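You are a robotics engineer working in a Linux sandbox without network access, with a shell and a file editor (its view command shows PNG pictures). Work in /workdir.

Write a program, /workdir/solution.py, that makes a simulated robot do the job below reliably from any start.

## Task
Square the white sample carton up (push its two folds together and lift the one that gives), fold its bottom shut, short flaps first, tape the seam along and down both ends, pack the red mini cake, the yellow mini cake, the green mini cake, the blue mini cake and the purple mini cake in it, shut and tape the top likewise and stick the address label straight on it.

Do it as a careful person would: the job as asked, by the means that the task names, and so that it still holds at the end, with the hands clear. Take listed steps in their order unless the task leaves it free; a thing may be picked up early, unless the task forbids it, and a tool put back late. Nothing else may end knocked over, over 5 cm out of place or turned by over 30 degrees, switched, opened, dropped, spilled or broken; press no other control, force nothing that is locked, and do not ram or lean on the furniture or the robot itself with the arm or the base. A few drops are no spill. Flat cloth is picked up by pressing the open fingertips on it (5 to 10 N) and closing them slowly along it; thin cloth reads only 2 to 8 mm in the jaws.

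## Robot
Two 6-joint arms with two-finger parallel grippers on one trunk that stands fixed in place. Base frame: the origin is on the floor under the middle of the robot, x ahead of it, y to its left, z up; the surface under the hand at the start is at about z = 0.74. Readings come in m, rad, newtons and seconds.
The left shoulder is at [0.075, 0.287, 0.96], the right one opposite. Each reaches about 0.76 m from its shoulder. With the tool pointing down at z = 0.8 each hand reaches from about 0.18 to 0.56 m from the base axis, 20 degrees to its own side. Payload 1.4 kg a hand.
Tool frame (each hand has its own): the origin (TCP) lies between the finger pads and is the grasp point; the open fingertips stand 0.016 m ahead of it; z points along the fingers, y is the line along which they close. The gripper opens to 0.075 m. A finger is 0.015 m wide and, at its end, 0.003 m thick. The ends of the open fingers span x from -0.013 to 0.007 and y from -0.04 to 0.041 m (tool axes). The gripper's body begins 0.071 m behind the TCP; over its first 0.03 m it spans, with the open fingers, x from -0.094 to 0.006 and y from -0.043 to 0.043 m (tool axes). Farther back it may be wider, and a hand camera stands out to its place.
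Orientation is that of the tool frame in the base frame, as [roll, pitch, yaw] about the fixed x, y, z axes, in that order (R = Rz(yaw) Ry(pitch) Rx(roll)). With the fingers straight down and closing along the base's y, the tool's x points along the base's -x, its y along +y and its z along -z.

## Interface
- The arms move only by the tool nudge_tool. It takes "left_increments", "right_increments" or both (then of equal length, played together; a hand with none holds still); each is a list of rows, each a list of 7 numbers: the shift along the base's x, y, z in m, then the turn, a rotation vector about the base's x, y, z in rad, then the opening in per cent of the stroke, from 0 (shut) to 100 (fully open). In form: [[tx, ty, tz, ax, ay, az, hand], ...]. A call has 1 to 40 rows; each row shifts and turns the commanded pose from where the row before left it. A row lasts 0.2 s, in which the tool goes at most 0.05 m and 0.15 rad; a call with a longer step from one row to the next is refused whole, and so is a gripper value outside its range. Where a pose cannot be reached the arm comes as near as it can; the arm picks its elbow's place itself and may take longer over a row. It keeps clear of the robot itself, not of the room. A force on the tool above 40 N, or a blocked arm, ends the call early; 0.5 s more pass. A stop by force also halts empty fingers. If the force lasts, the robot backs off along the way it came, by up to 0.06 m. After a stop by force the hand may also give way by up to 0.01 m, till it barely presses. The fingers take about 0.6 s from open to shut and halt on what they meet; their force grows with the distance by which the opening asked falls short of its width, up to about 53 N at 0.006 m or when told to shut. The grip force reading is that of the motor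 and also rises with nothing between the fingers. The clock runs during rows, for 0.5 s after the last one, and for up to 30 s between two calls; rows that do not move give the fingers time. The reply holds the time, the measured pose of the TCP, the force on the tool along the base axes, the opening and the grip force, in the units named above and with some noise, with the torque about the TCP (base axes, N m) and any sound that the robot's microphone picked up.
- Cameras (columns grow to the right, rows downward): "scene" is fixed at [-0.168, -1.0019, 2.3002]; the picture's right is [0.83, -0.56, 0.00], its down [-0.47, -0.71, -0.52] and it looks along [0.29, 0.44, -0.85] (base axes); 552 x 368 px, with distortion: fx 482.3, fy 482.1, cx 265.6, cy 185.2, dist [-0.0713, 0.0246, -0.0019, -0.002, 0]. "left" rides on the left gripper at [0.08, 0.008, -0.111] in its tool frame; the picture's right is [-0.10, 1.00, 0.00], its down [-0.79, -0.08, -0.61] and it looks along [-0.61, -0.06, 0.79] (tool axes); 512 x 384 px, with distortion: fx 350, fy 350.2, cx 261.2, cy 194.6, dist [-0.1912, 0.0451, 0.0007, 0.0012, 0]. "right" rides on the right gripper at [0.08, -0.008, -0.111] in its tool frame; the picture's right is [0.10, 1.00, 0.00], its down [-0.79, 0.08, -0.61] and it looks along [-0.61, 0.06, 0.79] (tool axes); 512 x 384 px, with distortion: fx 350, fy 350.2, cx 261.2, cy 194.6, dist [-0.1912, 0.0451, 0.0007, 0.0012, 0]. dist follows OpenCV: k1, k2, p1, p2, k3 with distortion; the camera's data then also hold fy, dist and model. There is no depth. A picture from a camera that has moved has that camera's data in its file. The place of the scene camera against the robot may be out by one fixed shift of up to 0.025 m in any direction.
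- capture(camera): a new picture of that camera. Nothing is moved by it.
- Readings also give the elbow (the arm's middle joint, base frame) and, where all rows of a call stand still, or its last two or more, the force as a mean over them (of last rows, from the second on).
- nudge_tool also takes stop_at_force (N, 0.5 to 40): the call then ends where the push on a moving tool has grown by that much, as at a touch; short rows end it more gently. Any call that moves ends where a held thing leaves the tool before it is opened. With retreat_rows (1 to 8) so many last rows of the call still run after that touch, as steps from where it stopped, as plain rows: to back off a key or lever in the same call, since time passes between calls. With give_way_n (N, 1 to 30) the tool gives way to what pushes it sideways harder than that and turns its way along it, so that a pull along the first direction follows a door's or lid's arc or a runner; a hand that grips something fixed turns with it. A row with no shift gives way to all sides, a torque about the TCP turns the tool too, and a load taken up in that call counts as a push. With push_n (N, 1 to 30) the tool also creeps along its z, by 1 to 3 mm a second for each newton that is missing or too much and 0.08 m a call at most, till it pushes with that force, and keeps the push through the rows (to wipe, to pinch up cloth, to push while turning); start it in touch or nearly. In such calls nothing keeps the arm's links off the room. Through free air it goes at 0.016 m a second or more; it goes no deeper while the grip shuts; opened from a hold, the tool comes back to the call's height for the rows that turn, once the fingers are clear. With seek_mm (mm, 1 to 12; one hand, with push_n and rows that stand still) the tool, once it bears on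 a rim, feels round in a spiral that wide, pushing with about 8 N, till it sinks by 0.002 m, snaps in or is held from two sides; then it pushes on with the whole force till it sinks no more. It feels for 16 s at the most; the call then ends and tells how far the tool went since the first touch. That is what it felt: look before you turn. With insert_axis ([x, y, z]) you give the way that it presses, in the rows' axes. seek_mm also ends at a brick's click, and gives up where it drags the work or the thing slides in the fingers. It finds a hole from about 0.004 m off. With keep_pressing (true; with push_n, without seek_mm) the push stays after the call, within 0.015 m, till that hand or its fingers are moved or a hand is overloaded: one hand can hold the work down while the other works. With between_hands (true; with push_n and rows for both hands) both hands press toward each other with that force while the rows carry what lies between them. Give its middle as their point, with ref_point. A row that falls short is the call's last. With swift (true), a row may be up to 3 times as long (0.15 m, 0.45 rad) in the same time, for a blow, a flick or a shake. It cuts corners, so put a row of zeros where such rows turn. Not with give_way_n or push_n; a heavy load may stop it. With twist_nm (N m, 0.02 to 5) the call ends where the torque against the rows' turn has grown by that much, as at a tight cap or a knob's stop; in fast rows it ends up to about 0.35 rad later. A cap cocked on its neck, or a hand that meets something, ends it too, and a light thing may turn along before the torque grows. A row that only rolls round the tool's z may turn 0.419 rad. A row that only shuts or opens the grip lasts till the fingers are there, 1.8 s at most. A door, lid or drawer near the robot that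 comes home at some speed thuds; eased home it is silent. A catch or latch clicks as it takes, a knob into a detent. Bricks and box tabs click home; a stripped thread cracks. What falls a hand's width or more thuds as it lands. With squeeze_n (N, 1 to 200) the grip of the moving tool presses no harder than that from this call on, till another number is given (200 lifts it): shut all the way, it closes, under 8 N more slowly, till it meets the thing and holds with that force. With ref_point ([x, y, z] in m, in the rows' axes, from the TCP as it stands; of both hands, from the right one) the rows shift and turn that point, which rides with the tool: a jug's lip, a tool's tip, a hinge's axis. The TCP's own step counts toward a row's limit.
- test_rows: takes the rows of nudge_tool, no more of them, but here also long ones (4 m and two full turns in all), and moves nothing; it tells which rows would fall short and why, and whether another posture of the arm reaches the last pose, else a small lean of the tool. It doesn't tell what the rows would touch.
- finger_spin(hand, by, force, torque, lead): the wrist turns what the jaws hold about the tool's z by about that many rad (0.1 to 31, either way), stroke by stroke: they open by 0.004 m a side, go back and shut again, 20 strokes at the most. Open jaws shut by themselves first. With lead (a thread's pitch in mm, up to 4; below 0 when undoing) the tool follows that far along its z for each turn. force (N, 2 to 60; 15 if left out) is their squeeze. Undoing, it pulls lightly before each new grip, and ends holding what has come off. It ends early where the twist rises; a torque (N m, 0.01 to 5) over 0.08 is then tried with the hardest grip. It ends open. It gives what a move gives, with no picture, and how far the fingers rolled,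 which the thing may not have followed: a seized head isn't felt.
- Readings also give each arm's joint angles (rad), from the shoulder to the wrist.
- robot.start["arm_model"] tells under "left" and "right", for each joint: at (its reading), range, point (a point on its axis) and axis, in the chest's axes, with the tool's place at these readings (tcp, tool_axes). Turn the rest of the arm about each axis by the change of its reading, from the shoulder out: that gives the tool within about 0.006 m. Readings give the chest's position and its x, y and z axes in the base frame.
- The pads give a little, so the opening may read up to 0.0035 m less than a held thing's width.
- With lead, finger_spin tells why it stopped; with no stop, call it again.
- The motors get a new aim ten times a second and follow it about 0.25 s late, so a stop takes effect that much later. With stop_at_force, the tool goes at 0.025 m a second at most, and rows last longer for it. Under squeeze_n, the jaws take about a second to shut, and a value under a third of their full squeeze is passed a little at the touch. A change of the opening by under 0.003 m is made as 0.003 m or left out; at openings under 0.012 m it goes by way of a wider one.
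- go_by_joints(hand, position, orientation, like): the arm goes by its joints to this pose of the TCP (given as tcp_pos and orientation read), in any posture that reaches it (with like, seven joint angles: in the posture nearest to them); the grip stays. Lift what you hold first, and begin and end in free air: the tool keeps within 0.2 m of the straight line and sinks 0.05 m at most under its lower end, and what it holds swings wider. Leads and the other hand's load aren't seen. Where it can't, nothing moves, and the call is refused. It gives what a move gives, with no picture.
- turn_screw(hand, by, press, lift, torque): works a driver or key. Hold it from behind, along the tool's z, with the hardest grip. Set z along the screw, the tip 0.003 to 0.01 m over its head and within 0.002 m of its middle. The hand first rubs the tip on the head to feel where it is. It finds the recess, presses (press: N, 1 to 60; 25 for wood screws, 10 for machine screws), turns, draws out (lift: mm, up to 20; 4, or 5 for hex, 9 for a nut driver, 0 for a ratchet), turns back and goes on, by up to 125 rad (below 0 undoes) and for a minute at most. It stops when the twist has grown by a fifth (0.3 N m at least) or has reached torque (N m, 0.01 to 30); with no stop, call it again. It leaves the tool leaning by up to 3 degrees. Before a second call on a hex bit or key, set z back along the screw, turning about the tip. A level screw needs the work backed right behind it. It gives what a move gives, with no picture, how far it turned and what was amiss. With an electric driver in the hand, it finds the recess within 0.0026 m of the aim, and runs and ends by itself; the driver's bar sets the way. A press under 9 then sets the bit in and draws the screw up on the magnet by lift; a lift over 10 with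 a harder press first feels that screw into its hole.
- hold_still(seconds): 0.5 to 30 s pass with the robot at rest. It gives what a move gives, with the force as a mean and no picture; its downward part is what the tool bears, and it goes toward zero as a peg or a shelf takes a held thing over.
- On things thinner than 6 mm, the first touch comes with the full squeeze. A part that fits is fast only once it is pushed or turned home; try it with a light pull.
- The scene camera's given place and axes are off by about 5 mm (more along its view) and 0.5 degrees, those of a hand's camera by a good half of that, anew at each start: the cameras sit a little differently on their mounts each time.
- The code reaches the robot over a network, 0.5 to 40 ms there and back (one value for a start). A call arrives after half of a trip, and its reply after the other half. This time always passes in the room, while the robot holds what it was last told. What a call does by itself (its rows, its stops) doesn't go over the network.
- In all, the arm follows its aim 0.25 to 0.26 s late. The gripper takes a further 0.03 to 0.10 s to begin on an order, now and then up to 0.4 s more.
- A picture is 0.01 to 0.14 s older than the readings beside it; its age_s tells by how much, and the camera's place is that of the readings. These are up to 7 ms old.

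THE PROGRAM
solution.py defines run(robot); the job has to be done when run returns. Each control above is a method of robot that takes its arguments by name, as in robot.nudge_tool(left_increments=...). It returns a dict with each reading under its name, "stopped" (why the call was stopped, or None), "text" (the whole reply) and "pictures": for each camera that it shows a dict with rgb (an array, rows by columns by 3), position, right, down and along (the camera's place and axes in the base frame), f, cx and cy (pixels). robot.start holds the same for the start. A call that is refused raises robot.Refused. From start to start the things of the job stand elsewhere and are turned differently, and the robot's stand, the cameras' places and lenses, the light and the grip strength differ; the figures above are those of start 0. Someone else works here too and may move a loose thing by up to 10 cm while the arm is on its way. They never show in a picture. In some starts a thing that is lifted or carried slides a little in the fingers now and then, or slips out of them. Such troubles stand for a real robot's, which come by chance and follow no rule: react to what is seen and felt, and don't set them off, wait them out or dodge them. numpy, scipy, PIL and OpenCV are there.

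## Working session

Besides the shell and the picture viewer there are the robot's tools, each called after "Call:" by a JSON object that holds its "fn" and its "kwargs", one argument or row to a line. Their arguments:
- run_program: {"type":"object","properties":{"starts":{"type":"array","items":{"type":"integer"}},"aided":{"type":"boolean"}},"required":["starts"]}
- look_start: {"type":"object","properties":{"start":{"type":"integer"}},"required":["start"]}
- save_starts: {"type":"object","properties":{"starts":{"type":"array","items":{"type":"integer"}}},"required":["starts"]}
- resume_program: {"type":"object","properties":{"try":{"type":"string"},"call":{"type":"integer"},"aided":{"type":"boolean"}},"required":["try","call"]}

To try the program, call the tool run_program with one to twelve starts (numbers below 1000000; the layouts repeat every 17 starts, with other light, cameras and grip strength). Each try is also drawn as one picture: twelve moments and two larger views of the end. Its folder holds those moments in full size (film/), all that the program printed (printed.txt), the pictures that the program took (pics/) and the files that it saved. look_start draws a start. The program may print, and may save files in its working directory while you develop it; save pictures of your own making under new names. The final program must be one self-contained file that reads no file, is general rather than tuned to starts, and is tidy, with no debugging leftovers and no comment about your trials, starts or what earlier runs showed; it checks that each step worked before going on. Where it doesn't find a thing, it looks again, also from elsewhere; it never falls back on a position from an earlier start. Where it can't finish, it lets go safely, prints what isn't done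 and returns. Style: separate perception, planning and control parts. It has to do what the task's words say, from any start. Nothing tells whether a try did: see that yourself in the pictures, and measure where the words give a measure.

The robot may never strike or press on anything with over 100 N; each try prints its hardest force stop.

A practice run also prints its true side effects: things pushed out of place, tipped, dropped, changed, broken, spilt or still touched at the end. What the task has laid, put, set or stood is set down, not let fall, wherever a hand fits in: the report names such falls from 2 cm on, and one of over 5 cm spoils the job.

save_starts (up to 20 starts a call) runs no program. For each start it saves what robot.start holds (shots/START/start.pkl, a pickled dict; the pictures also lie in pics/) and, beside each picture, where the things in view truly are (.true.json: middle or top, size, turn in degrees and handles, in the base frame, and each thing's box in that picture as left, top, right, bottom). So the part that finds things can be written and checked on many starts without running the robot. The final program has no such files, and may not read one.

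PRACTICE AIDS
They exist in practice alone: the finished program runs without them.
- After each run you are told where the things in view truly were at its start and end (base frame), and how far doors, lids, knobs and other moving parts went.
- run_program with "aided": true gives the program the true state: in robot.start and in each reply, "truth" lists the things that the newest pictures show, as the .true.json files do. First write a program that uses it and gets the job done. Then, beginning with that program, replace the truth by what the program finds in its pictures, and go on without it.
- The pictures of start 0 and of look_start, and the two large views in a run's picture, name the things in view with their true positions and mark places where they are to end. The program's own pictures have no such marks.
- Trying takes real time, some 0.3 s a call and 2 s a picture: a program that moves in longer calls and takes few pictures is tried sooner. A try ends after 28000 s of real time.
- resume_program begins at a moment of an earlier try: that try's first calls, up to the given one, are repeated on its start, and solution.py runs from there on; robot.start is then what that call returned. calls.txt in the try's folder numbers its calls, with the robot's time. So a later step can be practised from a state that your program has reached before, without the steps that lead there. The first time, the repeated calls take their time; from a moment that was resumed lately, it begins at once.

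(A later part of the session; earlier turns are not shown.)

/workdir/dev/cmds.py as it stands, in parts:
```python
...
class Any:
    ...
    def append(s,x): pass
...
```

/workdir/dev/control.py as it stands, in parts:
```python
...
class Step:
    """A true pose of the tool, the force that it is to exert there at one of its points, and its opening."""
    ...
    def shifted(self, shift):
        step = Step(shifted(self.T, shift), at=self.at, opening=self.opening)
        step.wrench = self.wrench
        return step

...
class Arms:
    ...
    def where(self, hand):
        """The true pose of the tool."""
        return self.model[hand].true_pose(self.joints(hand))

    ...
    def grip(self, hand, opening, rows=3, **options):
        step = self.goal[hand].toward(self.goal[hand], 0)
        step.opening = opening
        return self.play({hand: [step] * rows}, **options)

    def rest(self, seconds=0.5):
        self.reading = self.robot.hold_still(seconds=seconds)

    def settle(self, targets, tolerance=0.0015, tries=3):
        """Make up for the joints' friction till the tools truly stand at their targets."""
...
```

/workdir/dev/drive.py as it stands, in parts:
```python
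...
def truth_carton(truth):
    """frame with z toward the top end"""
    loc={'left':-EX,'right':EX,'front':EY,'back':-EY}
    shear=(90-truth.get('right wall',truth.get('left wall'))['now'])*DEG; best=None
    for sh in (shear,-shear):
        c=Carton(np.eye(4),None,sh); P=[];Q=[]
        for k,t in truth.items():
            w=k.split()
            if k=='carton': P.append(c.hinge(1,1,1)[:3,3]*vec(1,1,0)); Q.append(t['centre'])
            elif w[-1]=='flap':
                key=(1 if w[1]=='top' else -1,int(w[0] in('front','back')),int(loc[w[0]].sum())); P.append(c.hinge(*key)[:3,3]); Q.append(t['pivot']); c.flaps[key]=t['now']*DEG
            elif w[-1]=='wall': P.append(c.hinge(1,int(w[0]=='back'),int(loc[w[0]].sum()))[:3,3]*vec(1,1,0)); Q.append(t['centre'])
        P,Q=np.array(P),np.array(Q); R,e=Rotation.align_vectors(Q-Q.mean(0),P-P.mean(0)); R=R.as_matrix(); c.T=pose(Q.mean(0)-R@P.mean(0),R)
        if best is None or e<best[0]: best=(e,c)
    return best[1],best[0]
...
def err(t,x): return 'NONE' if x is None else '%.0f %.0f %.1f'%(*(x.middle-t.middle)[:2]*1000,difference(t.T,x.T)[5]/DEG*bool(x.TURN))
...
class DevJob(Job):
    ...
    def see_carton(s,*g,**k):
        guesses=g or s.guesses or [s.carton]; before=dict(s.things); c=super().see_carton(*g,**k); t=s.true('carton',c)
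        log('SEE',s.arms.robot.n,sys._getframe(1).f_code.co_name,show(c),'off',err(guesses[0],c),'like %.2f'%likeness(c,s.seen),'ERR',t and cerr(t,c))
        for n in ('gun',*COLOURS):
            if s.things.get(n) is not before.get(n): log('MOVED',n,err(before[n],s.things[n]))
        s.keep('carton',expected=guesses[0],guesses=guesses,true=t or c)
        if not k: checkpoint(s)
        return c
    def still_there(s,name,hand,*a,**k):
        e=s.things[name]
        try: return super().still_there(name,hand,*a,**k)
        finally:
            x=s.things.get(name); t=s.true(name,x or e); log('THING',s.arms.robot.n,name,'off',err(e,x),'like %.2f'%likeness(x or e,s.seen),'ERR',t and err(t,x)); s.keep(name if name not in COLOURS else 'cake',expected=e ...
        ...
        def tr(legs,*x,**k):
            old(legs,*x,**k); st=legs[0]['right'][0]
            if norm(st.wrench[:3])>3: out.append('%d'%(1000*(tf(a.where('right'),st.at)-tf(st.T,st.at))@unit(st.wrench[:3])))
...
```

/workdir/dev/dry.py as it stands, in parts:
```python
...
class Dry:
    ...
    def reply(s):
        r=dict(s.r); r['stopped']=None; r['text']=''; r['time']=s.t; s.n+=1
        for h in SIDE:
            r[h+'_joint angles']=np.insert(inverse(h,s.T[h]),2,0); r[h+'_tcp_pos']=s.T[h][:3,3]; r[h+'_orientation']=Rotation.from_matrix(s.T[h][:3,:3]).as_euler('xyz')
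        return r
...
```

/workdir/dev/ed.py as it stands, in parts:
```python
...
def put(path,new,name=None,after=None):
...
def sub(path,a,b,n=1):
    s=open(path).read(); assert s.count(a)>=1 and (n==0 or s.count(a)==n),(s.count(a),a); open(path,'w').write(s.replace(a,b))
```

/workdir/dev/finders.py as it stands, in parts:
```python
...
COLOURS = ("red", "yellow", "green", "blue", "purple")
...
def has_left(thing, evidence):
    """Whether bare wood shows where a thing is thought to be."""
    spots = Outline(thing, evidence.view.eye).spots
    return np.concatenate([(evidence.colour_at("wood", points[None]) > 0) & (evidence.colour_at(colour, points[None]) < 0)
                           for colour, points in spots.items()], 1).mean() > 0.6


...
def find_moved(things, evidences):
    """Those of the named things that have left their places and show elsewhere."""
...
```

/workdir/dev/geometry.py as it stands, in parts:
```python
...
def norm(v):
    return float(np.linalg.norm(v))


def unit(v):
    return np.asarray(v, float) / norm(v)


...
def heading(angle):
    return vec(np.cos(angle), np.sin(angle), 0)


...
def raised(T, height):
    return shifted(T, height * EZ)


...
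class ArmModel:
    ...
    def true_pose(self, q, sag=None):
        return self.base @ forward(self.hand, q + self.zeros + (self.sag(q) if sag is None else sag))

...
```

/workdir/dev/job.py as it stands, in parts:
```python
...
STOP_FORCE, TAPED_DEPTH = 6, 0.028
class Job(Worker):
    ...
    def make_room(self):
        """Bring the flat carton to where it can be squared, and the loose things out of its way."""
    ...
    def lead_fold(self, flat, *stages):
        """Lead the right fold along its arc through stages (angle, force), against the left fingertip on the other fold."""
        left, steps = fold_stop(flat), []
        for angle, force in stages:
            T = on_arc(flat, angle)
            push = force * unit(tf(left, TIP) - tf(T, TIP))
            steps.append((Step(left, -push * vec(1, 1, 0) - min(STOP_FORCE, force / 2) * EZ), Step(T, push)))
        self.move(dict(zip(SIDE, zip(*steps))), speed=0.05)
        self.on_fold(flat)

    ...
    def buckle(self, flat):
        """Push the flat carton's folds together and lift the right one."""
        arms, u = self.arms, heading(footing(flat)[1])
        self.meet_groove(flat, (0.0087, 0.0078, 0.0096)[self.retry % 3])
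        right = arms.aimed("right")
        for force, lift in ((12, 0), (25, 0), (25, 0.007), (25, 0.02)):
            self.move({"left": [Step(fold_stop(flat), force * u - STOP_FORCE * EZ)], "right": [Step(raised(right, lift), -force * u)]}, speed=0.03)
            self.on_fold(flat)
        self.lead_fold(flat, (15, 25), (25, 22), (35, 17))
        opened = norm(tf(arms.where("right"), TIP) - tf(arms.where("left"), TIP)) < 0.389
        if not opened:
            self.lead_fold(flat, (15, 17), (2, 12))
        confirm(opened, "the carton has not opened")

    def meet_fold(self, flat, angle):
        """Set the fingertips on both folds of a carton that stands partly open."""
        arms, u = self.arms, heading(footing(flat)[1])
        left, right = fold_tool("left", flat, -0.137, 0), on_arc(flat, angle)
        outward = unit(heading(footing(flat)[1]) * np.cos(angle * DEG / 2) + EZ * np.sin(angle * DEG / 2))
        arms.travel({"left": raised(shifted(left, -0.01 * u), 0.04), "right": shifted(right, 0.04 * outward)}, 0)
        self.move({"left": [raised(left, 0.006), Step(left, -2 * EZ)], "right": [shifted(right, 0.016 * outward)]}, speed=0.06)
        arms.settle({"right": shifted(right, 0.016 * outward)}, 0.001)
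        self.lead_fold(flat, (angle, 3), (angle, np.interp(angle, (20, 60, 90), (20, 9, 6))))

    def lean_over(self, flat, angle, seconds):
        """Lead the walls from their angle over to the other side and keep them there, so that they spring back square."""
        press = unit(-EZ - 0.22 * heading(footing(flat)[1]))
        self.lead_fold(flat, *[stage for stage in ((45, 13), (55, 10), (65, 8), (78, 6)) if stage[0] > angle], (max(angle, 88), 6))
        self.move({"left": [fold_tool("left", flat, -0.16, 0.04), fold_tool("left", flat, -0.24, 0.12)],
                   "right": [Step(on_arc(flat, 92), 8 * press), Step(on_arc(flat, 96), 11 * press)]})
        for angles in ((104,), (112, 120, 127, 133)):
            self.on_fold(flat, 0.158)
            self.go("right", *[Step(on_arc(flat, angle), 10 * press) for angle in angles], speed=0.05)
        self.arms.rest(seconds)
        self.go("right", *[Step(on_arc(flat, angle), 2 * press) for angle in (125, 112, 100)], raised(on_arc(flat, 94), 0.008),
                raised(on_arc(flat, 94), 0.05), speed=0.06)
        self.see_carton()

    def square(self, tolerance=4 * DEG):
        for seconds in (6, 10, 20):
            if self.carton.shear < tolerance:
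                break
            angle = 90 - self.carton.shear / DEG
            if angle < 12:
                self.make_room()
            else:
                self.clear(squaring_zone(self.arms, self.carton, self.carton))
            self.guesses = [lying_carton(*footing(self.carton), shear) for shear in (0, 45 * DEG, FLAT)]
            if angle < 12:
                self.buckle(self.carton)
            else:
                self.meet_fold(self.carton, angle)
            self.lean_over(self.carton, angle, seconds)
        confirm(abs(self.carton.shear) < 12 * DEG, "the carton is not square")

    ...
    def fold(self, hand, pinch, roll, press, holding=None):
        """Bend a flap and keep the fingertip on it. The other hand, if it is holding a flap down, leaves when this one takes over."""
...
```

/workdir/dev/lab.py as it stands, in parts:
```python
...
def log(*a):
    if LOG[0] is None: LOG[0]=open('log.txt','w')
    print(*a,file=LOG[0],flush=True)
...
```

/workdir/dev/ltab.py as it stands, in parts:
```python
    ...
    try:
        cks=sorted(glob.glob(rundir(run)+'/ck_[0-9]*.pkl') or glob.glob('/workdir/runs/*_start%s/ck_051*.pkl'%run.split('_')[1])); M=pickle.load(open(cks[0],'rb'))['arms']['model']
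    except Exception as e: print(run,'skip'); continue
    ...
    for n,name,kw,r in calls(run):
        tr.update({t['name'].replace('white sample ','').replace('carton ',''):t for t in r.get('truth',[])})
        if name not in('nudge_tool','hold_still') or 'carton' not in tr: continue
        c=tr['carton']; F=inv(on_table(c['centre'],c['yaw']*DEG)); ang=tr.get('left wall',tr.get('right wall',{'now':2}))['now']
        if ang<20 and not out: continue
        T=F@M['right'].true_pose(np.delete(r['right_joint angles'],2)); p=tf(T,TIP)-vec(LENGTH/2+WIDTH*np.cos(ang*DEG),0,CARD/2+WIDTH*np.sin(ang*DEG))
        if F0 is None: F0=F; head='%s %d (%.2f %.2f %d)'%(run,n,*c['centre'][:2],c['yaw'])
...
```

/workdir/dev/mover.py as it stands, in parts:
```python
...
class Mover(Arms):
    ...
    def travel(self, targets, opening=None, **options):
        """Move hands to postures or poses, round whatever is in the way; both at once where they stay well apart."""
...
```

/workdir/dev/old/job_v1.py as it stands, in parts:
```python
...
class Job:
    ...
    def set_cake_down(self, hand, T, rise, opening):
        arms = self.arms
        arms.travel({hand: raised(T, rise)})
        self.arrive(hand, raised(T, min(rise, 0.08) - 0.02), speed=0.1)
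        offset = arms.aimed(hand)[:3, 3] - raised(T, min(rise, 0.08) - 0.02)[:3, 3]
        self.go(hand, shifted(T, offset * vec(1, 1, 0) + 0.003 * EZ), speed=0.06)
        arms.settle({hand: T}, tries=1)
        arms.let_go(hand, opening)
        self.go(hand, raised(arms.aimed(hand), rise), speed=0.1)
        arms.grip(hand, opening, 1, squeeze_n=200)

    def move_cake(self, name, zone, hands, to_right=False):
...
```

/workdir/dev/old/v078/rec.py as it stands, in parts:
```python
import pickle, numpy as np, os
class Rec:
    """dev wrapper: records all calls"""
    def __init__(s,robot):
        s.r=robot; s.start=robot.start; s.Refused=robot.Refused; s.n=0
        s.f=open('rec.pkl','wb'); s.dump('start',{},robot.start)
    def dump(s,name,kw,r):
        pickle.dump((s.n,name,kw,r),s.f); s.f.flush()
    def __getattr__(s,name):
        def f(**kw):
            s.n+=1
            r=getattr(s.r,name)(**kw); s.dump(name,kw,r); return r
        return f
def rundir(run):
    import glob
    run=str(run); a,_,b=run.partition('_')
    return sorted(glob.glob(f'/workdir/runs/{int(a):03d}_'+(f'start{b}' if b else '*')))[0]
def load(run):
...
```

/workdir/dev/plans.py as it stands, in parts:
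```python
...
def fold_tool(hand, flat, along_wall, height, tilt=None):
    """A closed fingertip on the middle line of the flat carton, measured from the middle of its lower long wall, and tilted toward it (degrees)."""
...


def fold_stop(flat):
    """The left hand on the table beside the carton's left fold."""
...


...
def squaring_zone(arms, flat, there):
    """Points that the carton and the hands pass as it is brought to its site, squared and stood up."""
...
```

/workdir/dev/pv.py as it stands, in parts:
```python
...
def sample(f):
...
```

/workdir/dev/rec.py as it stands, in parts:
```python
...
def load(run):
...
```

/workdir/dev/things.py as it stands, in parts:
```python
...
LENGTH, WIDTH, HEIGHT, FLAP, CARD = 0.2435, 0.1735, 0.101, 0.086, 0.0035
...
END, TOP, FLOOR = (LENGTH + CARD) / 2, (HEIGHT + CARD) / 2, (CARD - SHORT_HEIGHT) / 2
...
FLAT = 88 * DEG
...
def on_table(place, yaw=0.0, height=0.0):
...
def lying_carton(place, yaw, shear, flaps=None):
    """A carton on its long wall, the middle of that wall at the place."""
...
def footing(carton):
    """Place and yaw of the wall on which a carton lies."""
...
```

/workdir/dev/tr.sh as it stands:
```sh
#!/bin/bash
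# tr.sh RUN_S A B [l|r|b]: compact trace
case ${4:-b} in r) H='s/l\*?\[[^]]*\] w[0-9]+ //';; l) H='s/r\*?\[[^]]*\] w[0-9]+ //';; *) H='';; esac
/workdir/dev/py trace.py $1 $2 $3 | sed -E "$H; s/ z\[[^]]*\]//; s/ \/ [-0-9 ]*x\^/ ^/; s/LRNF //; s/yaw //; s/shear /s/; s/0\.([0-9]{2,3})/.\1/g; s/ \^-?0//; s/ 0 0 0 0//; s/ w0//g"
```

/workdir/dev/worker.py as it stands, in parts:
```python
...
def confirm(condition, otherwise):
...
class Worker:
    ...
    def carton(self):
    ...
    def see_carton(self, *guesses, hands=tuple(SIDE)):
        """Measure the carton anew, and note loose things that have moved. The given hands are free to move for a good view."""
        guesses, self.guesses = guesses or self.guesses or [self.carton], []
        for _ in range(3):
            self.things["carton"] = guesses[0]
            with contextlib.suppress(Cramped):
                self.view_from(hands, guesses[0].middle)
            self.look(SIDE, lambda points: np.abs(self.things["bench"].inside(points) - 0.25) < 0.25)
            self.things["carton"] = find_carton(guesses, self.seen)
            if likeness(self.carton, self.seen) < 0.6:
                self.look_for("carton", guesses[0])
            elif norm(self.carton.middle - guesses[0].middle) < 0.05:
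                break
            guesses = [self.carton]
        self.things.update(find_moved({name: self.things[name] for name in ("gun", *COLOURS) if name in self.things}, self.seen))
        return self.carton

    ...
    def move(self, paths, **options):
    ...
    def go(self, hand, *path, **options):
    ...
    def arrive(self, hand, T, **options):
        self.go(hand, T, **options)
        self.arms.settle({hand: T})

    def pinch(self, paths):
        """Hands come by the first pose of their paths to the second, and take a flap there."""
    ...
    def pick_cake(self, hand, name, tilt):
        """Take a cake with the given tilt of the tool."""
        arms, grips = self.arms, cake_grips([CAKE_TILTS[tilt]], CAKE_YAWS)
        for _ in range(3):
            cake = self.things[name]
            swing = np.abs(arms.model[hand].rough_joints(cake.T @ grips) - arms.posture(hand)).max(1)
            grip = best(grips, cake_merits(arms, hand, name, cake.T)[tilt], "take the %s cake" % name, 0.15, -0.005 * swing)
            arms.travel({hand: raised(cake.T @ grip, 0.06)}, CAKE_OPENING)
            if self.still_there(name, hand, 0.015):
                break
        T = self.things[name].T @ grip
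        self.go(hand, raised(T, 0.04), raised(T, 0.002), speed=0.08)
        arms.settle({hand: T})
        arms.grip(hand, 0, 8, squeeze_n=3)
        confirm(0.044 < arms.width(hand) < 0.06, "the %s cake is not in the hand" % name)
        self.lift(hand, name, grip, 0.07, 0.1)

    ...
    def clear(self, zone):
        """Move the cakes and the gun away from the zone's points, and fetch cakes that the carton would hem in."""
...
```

```bash
cd /workdir/dev; cut -c1-200 ../runs/093*/log.txt; ./tr.sh 93_341 92 150 b | cut -c1-120
```

```text
TROUBLE 95 the fingertip has slipped off the fold < step:10 lean_over:132 on_fold:71 confirm:21
RECOVER 96
SEE 114 recover at [ 0.454 -0.113  0.792] yaw -93.9 z[-1.    0.07  0.  ] shear 54.3 LRNF 4 -2 0 2 / 0 0 0 0 off 9 122 0.4 like 1.00 ERR 3 1 -0.2 z0 sh-1.1 fl 4 -2 0 2
THING 118 yellow off 2 0 0.0 like 0.92 ERR 3 1 0.0
TEXT 123 stopped in row 1 (left hand): the force on the tool passed its limit at 40 N (the readings are from after the stop); the commanded pose is now the measured one
TROUBLE 123 the yellow cake is not in the hand < step:7 upend:187 square:147 clear:271 move_cake:222 pick_cake:216 confirm:21
RECOVER 124
SEE 141 recover at [ 0.456 -0.121  0.791] yaw -94.7 z[-1.    0.08  0.  ] shear 55.7 LRNF 0 0 -2 2 / 0 0 0 0 off 2 -8 -0.8 like 0.99 ERR 4 3 0.3 z1 sh-1.5 fl 0 0 -2 2
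THING 145 yellow off 11 -9 0.0 like 0.94 ERR 4 3 0.0
LIFT 150 left yellow width 0.0542
THING 160 green off 18 29 0.0 like 0.87 ERR 2 -1 0.0
THING 163 green off 1 2 0.0 like 0.93 ERR 3 1 0.0
LIFT 168 left green width 0.0540
THING 179 purple off 0 1 0.0 like 0.94 ERR 3 -0 0.0
LIFT 182 left purple width 0.0530
TROUBLE 196 the fingertip has slipped off the fold < step:7 upend:187 square:152 meet_fold:123 lead_fold:81 on_fold:71 confirm:21
RECOVER 197
SEE 216 recover at [ 0.449 -0.171  0.789] yaw -92.7 z[-1.    0.05  0.  ] shear 57.0 LRNF 0 0 0 2 / 0 0 0 0 off -7 -50 1.9 like 1.00 ERR 3 3 0.3 z0 sh-1.5 fl 0 0 0 2
TROUBLE 221 the fingertip has slipped off the fold < step:7 upend:187 square:152 meet_fold:123 lead_fold:81 on_fold:71 confirm:21
92 l*[459 -33 741] r*[431 -400 841] [.444 -.217 .795] -95.3 s53.4
93 l*[459 -29 739] r*[443 -262 912] [.451 -.146 .83] -95.2 s-4.0 ^-1
94 l*[467 91 848] r*[445 -245 909] [.452 -.137 .827] -95.2 s-9.4
95 l[467 91 848] r*[449 -235 888] [.454 -.102 .828] -94.4 s10.0
97 l*[466 91 848] r*[449 -236 887] [.454 -.088 .824] -93.6 s19.7
98 l*[467 90 848] r[448 -236 887] [.454 -.088 .824] -93.6 s19.7
99 l*[466 91 848] w35 r[448 -236 887] [.454 -.088 .824] -93.6 s19.7
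100 l*[466 110 888] w35 r[448 -236 887] [.454 -.088 .824] -93.7 s19.7
101 l[466 110 888] w35 r*[448 -236 887] [.454 -.088 .824] -93.6 s19.8
102 l[466 110 888] w35 r*[448 -237 886] w35 [.454 -.072 .826] -93.6 s19.3 ^1
103 l[466 110 888] w35 r*[447 -250 933] w35 [.451 -.114 .792] -93.7 s55.4
104 l*[278 415 1063] w35 r*[246 -461 1064] w35 [.451 -.114 .791] -93.9 s55.4
105 l*[277 416 1062] w75 r[246 -461 1064] w35 [.451 -.114 .791] -93.9 s55.4
106 l[277 416 1062] w75 r*[246 -462 1064] w75 [.451 -.114 .791] -93.9 s55.4
107 l*[370 -54 932] w75 r*[330 -338 973] w75 [.451 -.114 .793] -93.6 s55.4
108 l[370 -54 932] w75 r[330 -338 973] w75 [.451 -.114 .793] -93.6 s55.4
111 l*[346 48 976] w75 r*[359 -233 1011] w75 [.451 -.114 .792] -93.6 s55.4
112 l[346 48 976] w75 r[359 -233 1012] w75 [.451 -.114 .792] -93.6 s55.4
115 l[346 48 976] w75 r*[247 -462 1061] w75 [.451 -.114 .793] -93.6 s55.4
116 l*[435 160 815] w75 r[246 -462 1061] w75 [.451 -.114 .793] -93.6 s55.4
117 l[435 160 815] w75 r[246 -462 1061] w75 [.451 -.114 .793] -93.6 s55.4
119 l*[442 158 777] w75 r[246 -462 1061] w75 [.451 -.114 .793] -93.6 s55.4
120 l*[442 157 775] w75 r[246 -462 1061] w75 [.451 -.114 .793] -93.6 s55.4
121 l*[442 157 774] w74 r[246 -462 1061] w75 [.451 -.114 .793] -93.6 s55.4
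122 l*[442 156 772] w74 r[246 -462 1061] w75 [.451 -.114 .793] -93.6 s55.4
123 l*[438 150 777] w63 r[246 -463 1061] w75 [.451 -.116 .792] -93.9 s56.1 stopped in row 1 (left hand): the force on th
125 l*[442 152 778] w40 r*[247 -462 1061] w75 [.451 -.119 .791] -94.4 s56.5
126 l*[444 154 778] w28 r[247 -462 1061] w75 [.452 -.123 .791] -94.9 s57.0
127 l*[445 155 779] w38 r[247 -462 1061] w75 [.452 -.125 .791] -95.1 s57.2
128 l*[448 156 823] w38 r[247 -462 1061] w75 [.452 -.125 .791] -95.1 s57.2
129 l*[449 156 897] w38 r[247 -462 1061] w75 [.452 -.125 .791] -95.1 s57.2
130 l[449 156 897] w38 r*[247 -462 1061] w75 [.452 -.125 .791] -95.1 s57.2
131 l[449 156 897] w38 r*[246 -462 1061] w75 [.452 -.125 .791] -95.1 s57.2
132 l[449 156 897] w38 r*[233 -449 1110] w75 [.452 -.125 .791] -95.1 s57.2
133 l*[284 416 1055] w38 r*[246 -461 1064] w75 [.453 -.124 .789] -95.4 s57.2
136 l*[273 414 1059] w75 r[245 -461 1063] w75 [.453 -.124 .789] -95.4 s57.2
137 l[273 414 1059] w75 r*[245 -461 1063] w75 [.453 -.124 .789] -95.4 s57.2
138 l*[397 58 995] w75 r*[299 -235 981] w75 [.452 -.124 .79] -94.9 s57.2
139 l[397 58 996] w75 r[299 -235 981] w75 [.452 -.124 .79] -94.9 s57.2
142 l[397 58 996] w75 r*[247 -461 1061] w75 [.452 -.125 .791] -95.1 s57.2
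143 l*[441 160 819] w75 r[248 -461 1061] w75 [.452 -.125 .791] -95.1 s57.2
144 l[439 161 817] w75 r[247 -461 1061] w75 [.452 -.125 .791] -95.1 s57.2
146 l*[454 151 762] w75 r[247 -461 1061] w75 [.452 -.125 .791] -95.1 s57.2
147 l*[455 151 759] w75 r[247 -461 1061] w75 [.452 -.125 .791] -95.1 s57.2
148 l*[454 150 758] w75 r[247 -461 1061] w75 [.452 -.125 .791] -95.1 s57.2
149 l*[455 150 758] w75 r[247 -461 1061] w75 [.452 -.125 .791] -95.1 s57.2
150 l*[457 150 757] w54 r[247 -461 1061] w75 [.452 -.127 .79] -95.4 s57.5
```

```bash
cd /workdir/dev; export OMP_NUM_THREADS=1 OPENBLAS_NUM_THREADS=1; cat > mtr.py <<'E'
"""mtr.py RUN_S A B: both tips in the frame of the true lower wall; right also rel. to the true right fold"""
from drive import *
from rec import load, rundir
run=sys.argv[1]; A,B=map(int,sys.argv[2:4])
M=pickle.load(open(glob.glob('/workdir/runs/*_start%s/ck_051*.pkl'%run.split('_')[1])[0],'rb'))['arms']['model']; tr={}
for n,name,kw,r in load(run):
    tr.update({t['name'].replace('white sample ','').replace('carton ',''):t for t in r.get('truth',[])})
    if A<=n<=B and name in('nudge_tool','hold_still'):
        c=tr['carton']; F=inv(on_table(c['centre'],c['yaw']*DEG)); ang=tr.get('left wall',tr.get('right wall'))['now']
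        p={h:tf(F@M[h].true_pose(np.delete(r[h+'_joint angles'],2)),TIP)*1000 for h in SIDE}
        print(n,'L',p['left'].round(),'R',p['right'].round(),'fold',(p['right']-1000*vec(LENGTH/2+WIDTH*np.cos(ang*DEG),0,CARD/2+WIDTH*np.sin(ang*DEG))).round(),'ang',ang,c['centre'],c['yaw'],c.get('tilt'))
E
./py mtr.py 93_341 190 200;  ./py mtr.py 93_341 213 222
```

```text
190 L [-327.  -71.   68.] R [ 422. -176.  321.] fold [ 154. -176.  226.] ang 32.5 [0.459, -0.056, 0.742] -95.0 0
191 L [-159.    2.   42.] R [295.   4. 112.] fold [26.  4. 17.] ang 32.5 [0.459, -0.056, 0.742] -95.0 0
192 L [-148.    3.    0.] R [273.   5. 101.] fold [5. 5. 6.] ang 32.5 [0.459, -0.056, 0.742] -95.0 0
193 L [-148.    3.    0.] R [270.   3.  99.] fold [2. 3. 4.] ang 32.5 [0.459, -0.056, 0.742] -95.0 0
194 L [-148.    3.    0.] R [270.   3.  99.] fold [2. 3. 5.] ang 32.5 [0.459, -0.056, 0.742] -95.0 0
195 L [-148.    3.    0.] R [270.   4. 100.] fold [1. 4. 5.] ang 32.5 [0.459, -0.056, 0.742] -95.0 0
196 L [-121.   -3.    8.] R [146.  -5. 113.] fold [-123.   -5.   20.] ang 31.6 [0.45, -0.101, 0.744] -93.0 1
198 L [-123.   -4.    6.] R [147.  -5. 112.] fold [-123.   -5.   20.] ang 31.5 [0.45, -0.102, 0.742] -93.0 0
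199 L [-124.   -4.    5.] R [147.  -5. 112.] fold [-123.   -5.   20.] ang 31.5 [0.45, -0.102, 0.742] -93.0 0
200 L [-118.   -4.   13.] R [147.  -5. 112.] fold [-123.   -5.   20.] ang 31.5 [0.45, -0.102, 0.742] -93.0 0
213 L [-98. -61. 254.] R [ 166. -167.  236.] fold [-104. -167.  144.] ang 31.5 [0.45, -0.102, 0.742] -93.0 0
214 L [-97. -60. 254.] R [ 166. -167.  236.] fold [-104. -167.  144.] ang 31.5 [0.45, -0.102, 0.742] -93.0 0
217 L [-152.   -2.   42.] R [296.   4. 109.] fold [26.  4. 16.] ang 31.5 [0.45, -0.102, 0.742] -93.0 0
218 L [-147.    1.   -1.] R [277.   2.  94.] fold [7. 2. 1.] ang 31.5 [0.45, -0.102, 0.742] -93.0 0
219 L [-147.    1.   -1.] R [277.   3.  96.] fold [7. 3. 3.] ang 31.5 [0.45, -0.102, 0.742] -93.0 0
220 L [-147.    1.   -1.] R [276.   4.  98.] fold [6. 4. 6.] ang 31.5 [0.45, -0.102, 0.742] -93.0 0
221 L [-120.   -2.   13.] R [142.  -6. 109.] fold [-134.   -6.   28.] ang 27.2 [0.444, -0.151, 0.747] -92.0 3
```

```bash
cd /workdir/dev; export OMP_NUM_THREADS=1 OPENBLAS_NUM_THREADS=1; cat > /tmp/c.py <<'E'
from drive import *
from rec import load, rundir
out=[]
for d in sorted(glob.glob('/workdir/runs/090*'))+sorted(glob.glob('/workdir/runs/089*')):
    run=d.split('/')[-1].replace('start',''); R={c[0]:c for c in load(run)}
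    for l in open(d+'/log.txt'):
        w=l.split()
        if w[0]=='THING': last=int(w[1])
        if w[0]=='LIFT' and w[3]!='gun':
            n=int(w[1]); out.append([(R[k][3][w[2]+'_tcp_pos'][2]-R[n-1][3][w[2]+'_tcp_pos'][2])*1000 for k in (last+1,min(n-1,last+2))])
print(len(out),np.percentile(out,(0,5,50,95,99,100),axis=0).T)
E
./py /tmp/c.py
cat > /tmp/e.py <<'E'
from ed import *
put('plans.py','''
def on_arc(flat, angle, opening=0.0):
    """The right hand on the carton's right fold when the short walls stand at this angle (degrees).
    Shut fingers turn with the walls to stay in the fold's groove; open ones stand astride the fold."""
    out, up = np.cos(angle * DEG), np.sin(angle * DEG)
    if opening:
        behind = opening * (0.45 + 0.42 / np.tan(max(angle, 65) * DEG))
        return fold_tool("right", flat, END + WIDTH * out - behind, CARD + WIDTH * up - 0.21 * opening)
    return fold_tool("right", flat, LENGTH / 2 + 0.169 * out, 0.002 + 0.169 * up, np.interp(angle, (65, 90, 110, 135), (25, 12, 0, -6)))
''')
put('job.py','''
    def on_fold(self, flat, slack=0.022):
        foot = tf(on_table(*footing(flat)), (LENGTH / 2, 0, 0))
        radius, aimed = (norm(tf(T, TIP) - foot) for T in (self.arms.where("right"), self.arms.aimed("right")))
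        confirm(radius > aimed - slack, "the fingertip has slipped off the fold")
''')
sub('job.py','''            T = on_arc(flat, angle)
''','''            T = on_arc(flat, angle, self.arms.goal["right"].opening)
''')
put('job.py','''
    def meet_fold(self, flat, angle, opening=0.032):
        """Set the left fingertip as a stop for a carton that stands partly open, and the open right hand astride its other fold."""
        arms, u = self.arms, heading(footing(flat)[1])
        left, right = shifted(fold_stop(flat), -0.018 * u), shifted(on_arc(flat, angle, opening), 0.014 * u)
        arms.travel({"left": raised(left, 0.04), "right": raised(right, 0.04)}, {"left": 0, "right": opening})
        self.arrive("right", raised(right, 0.025), speed=0.06)
        self.go("left", raised(left, 0.002), raised(fold_stop(flat), 0.002), Step(fold_stop(flat), -STOP_FORCE * EZ), speed=0.06)
        self.go("right", Step(raised(arms.aimed("right"), -0.025), -EZ), speed=0.04)
        self.lead_fold(flat, (angle, 4), (angle, np.interp(angle, (20, 60, 90), (20, 9, 6))))
''')
put('job.py','''
    def lean_over(self, flat, angle, seconds):
        """Lead the walls from their angle over to the other side and keep them there, so that they spring back square."""
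        def pressing(angle, force):
            return Step(on_arc(flat, angle, self.arms.goal["right"].opening), force * unit(-EZ - 0.22 * heading(footing(flat)[1])))

        self.lead_fold(flat, *[stage for stage in ((35, 17), (45, 13), (55, 10), (65, 8), (78, 6)) if stage[0] > angle], (max(angle, 88), 6))
        self.move({"left": [fold_tool("left", flat, -0.16, 0.04), fold_tool("left", flat, -0.24, 0.12)], "right": [pressing(92, 8), pressing(96, 11)]})
        for angles in ((104,), (112, 120, 127, 133)):
            self.on_fold(flat, 0.012)
            self.go("right", *[pressing(angle, 10) for angle in angles], speed=0.05)
        self.arms.rest(seconds)
        self.go("right", *[pressing(angle, 2) for angle in (125, 112, 100)], *[pressing(94, 0).shifted(rise * EZ) for rise in (0.008, 0.05)], speed=0.06)
        self.see_carton()
''')
put('job.py','''
    def square(self, tolerance=4 * DEG):
        for seconds in (6, 10, 20):
            if self.carton.shear < tolerance:
                break
            if self.carton.shear > 72 * DEG:
                self.make_room()
            else:
                self.clear(squaring_zone(self.arms, self.carton, self.carton))
            flat, angle = self.carton, 90 - self.carton.shear / DEG
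            self.guesses = [lying_carton(*footing(flat), shear) for shear in (0, 45 * DEG, FLAT)]
            self.lean_over(flat, self.buckle(flat) if angle < 12 else self.meet_fold(flat, angle), seconds)
        confirm(abs(self.carton.shear) < 12 * DEG, "the carton is not square")
''')
sub('job.py','''"""Push the flat carton's folds together and lift the right one."""''','''"""Push the flat carton's folds together and lift the right one. Returns the walls' angle."""''')
sub('job.py','''        confirm(opened, "the carton has not opened")
''','''        confirm(opened, "the carton has not opened")
        return 35
''')
sub('job.py','''(20, 9, 6))))
''','''(20, 9, 6))))
        return angle
''')
sub('job.py','''astride its other fold."""''','''astride its other fold.
        Returns the walls' angle."""''')
put('worker.py','''
    def note_moved(self):
        """Take note of the loose things that the last look shows in new places. Returns whether there are any."""
        moved_things = find_moved({name: self.things[name] for name in ("gun", *COLOURS) if name in self.things}, self.seen)
        self.things.update(moved_things)
        return bool(moved_things)
''',after='known')
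sub('worker.py','''        self.things.update(find_moved({name: self.things[name] for name in ("gun", *COLOURS) if name in self.things}, self.seen))
''','''        self.note_moved()
''')
sub('worker.py','''            if self.still_there(name, hand, 0.015):
''','''            if self.still_there(name, hand, 0.015) and not self.note_moved():
''')
sub('worker.py','''        arms.settle({hand: T})
        arms.grip(hand, 0, 8, squeeze_n=3)
''','''        arms.settle({hand: T}, tries=1)
        confirm(arms.where(hand)[2, 3] < T[2, 3] + 0.01, "something is in the way beside the %s cake" % name)
        arms.settle({hand: T}, tries=2)
        arms.grip(hand, 0, 8, squeeze_n=3)
''')
sub('finders.py','''for colour, points in spots.items()], 1).mean() > 0.6''','''for colour, points in spots.items()], 1).mean() > 0.45''')
E
./py /tmp/e.py; cat > /tmp/a.py <<'E'
from pv import *
for n in ('114_carton','118_cake','141_carton','145_cake'):
    d=sample('093_start341/see_%s.pkl'%n); m=find_moved({k:v for k,v in d['things'].items() if k in COLOURS},d['ev']); print(n,{k:err(d['things'][k],v) for k,v in m.items()},[has_left(d['things']['green'],e) for e in d['ev']])
t=time.time(); k=0
for f in sorted(glob.glob('/workdir/runs/08[89]*/see_*_cake.pkl'))+sorted(glob.glob('/workdir/runs/089*/see_*_carton.pkl')):
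    d=sample(f); m=find_moved({k:v for k,v in d['things'].items() if k in COLOURS+('gun',)},d['ev']); k+=1
    if m: print(f,{k:err(d['things'][k],v) for k,v in m.items()})
print(k,time.time()-t)
E
./py /tmp/a.py
```

```text
194 [[ 1.5    5.2    9.4   15.8   17.007 17.1  ]
 [-9.7   -1.435  0.     4.27   6.321  8.4  ]]
114_carton {} [np.False_, np.False_]
118_cake {} [np.False_]
141_carton {} [np.False_, np.False_]
145_cake {} [np.False_]
555 35.006372928619385
```

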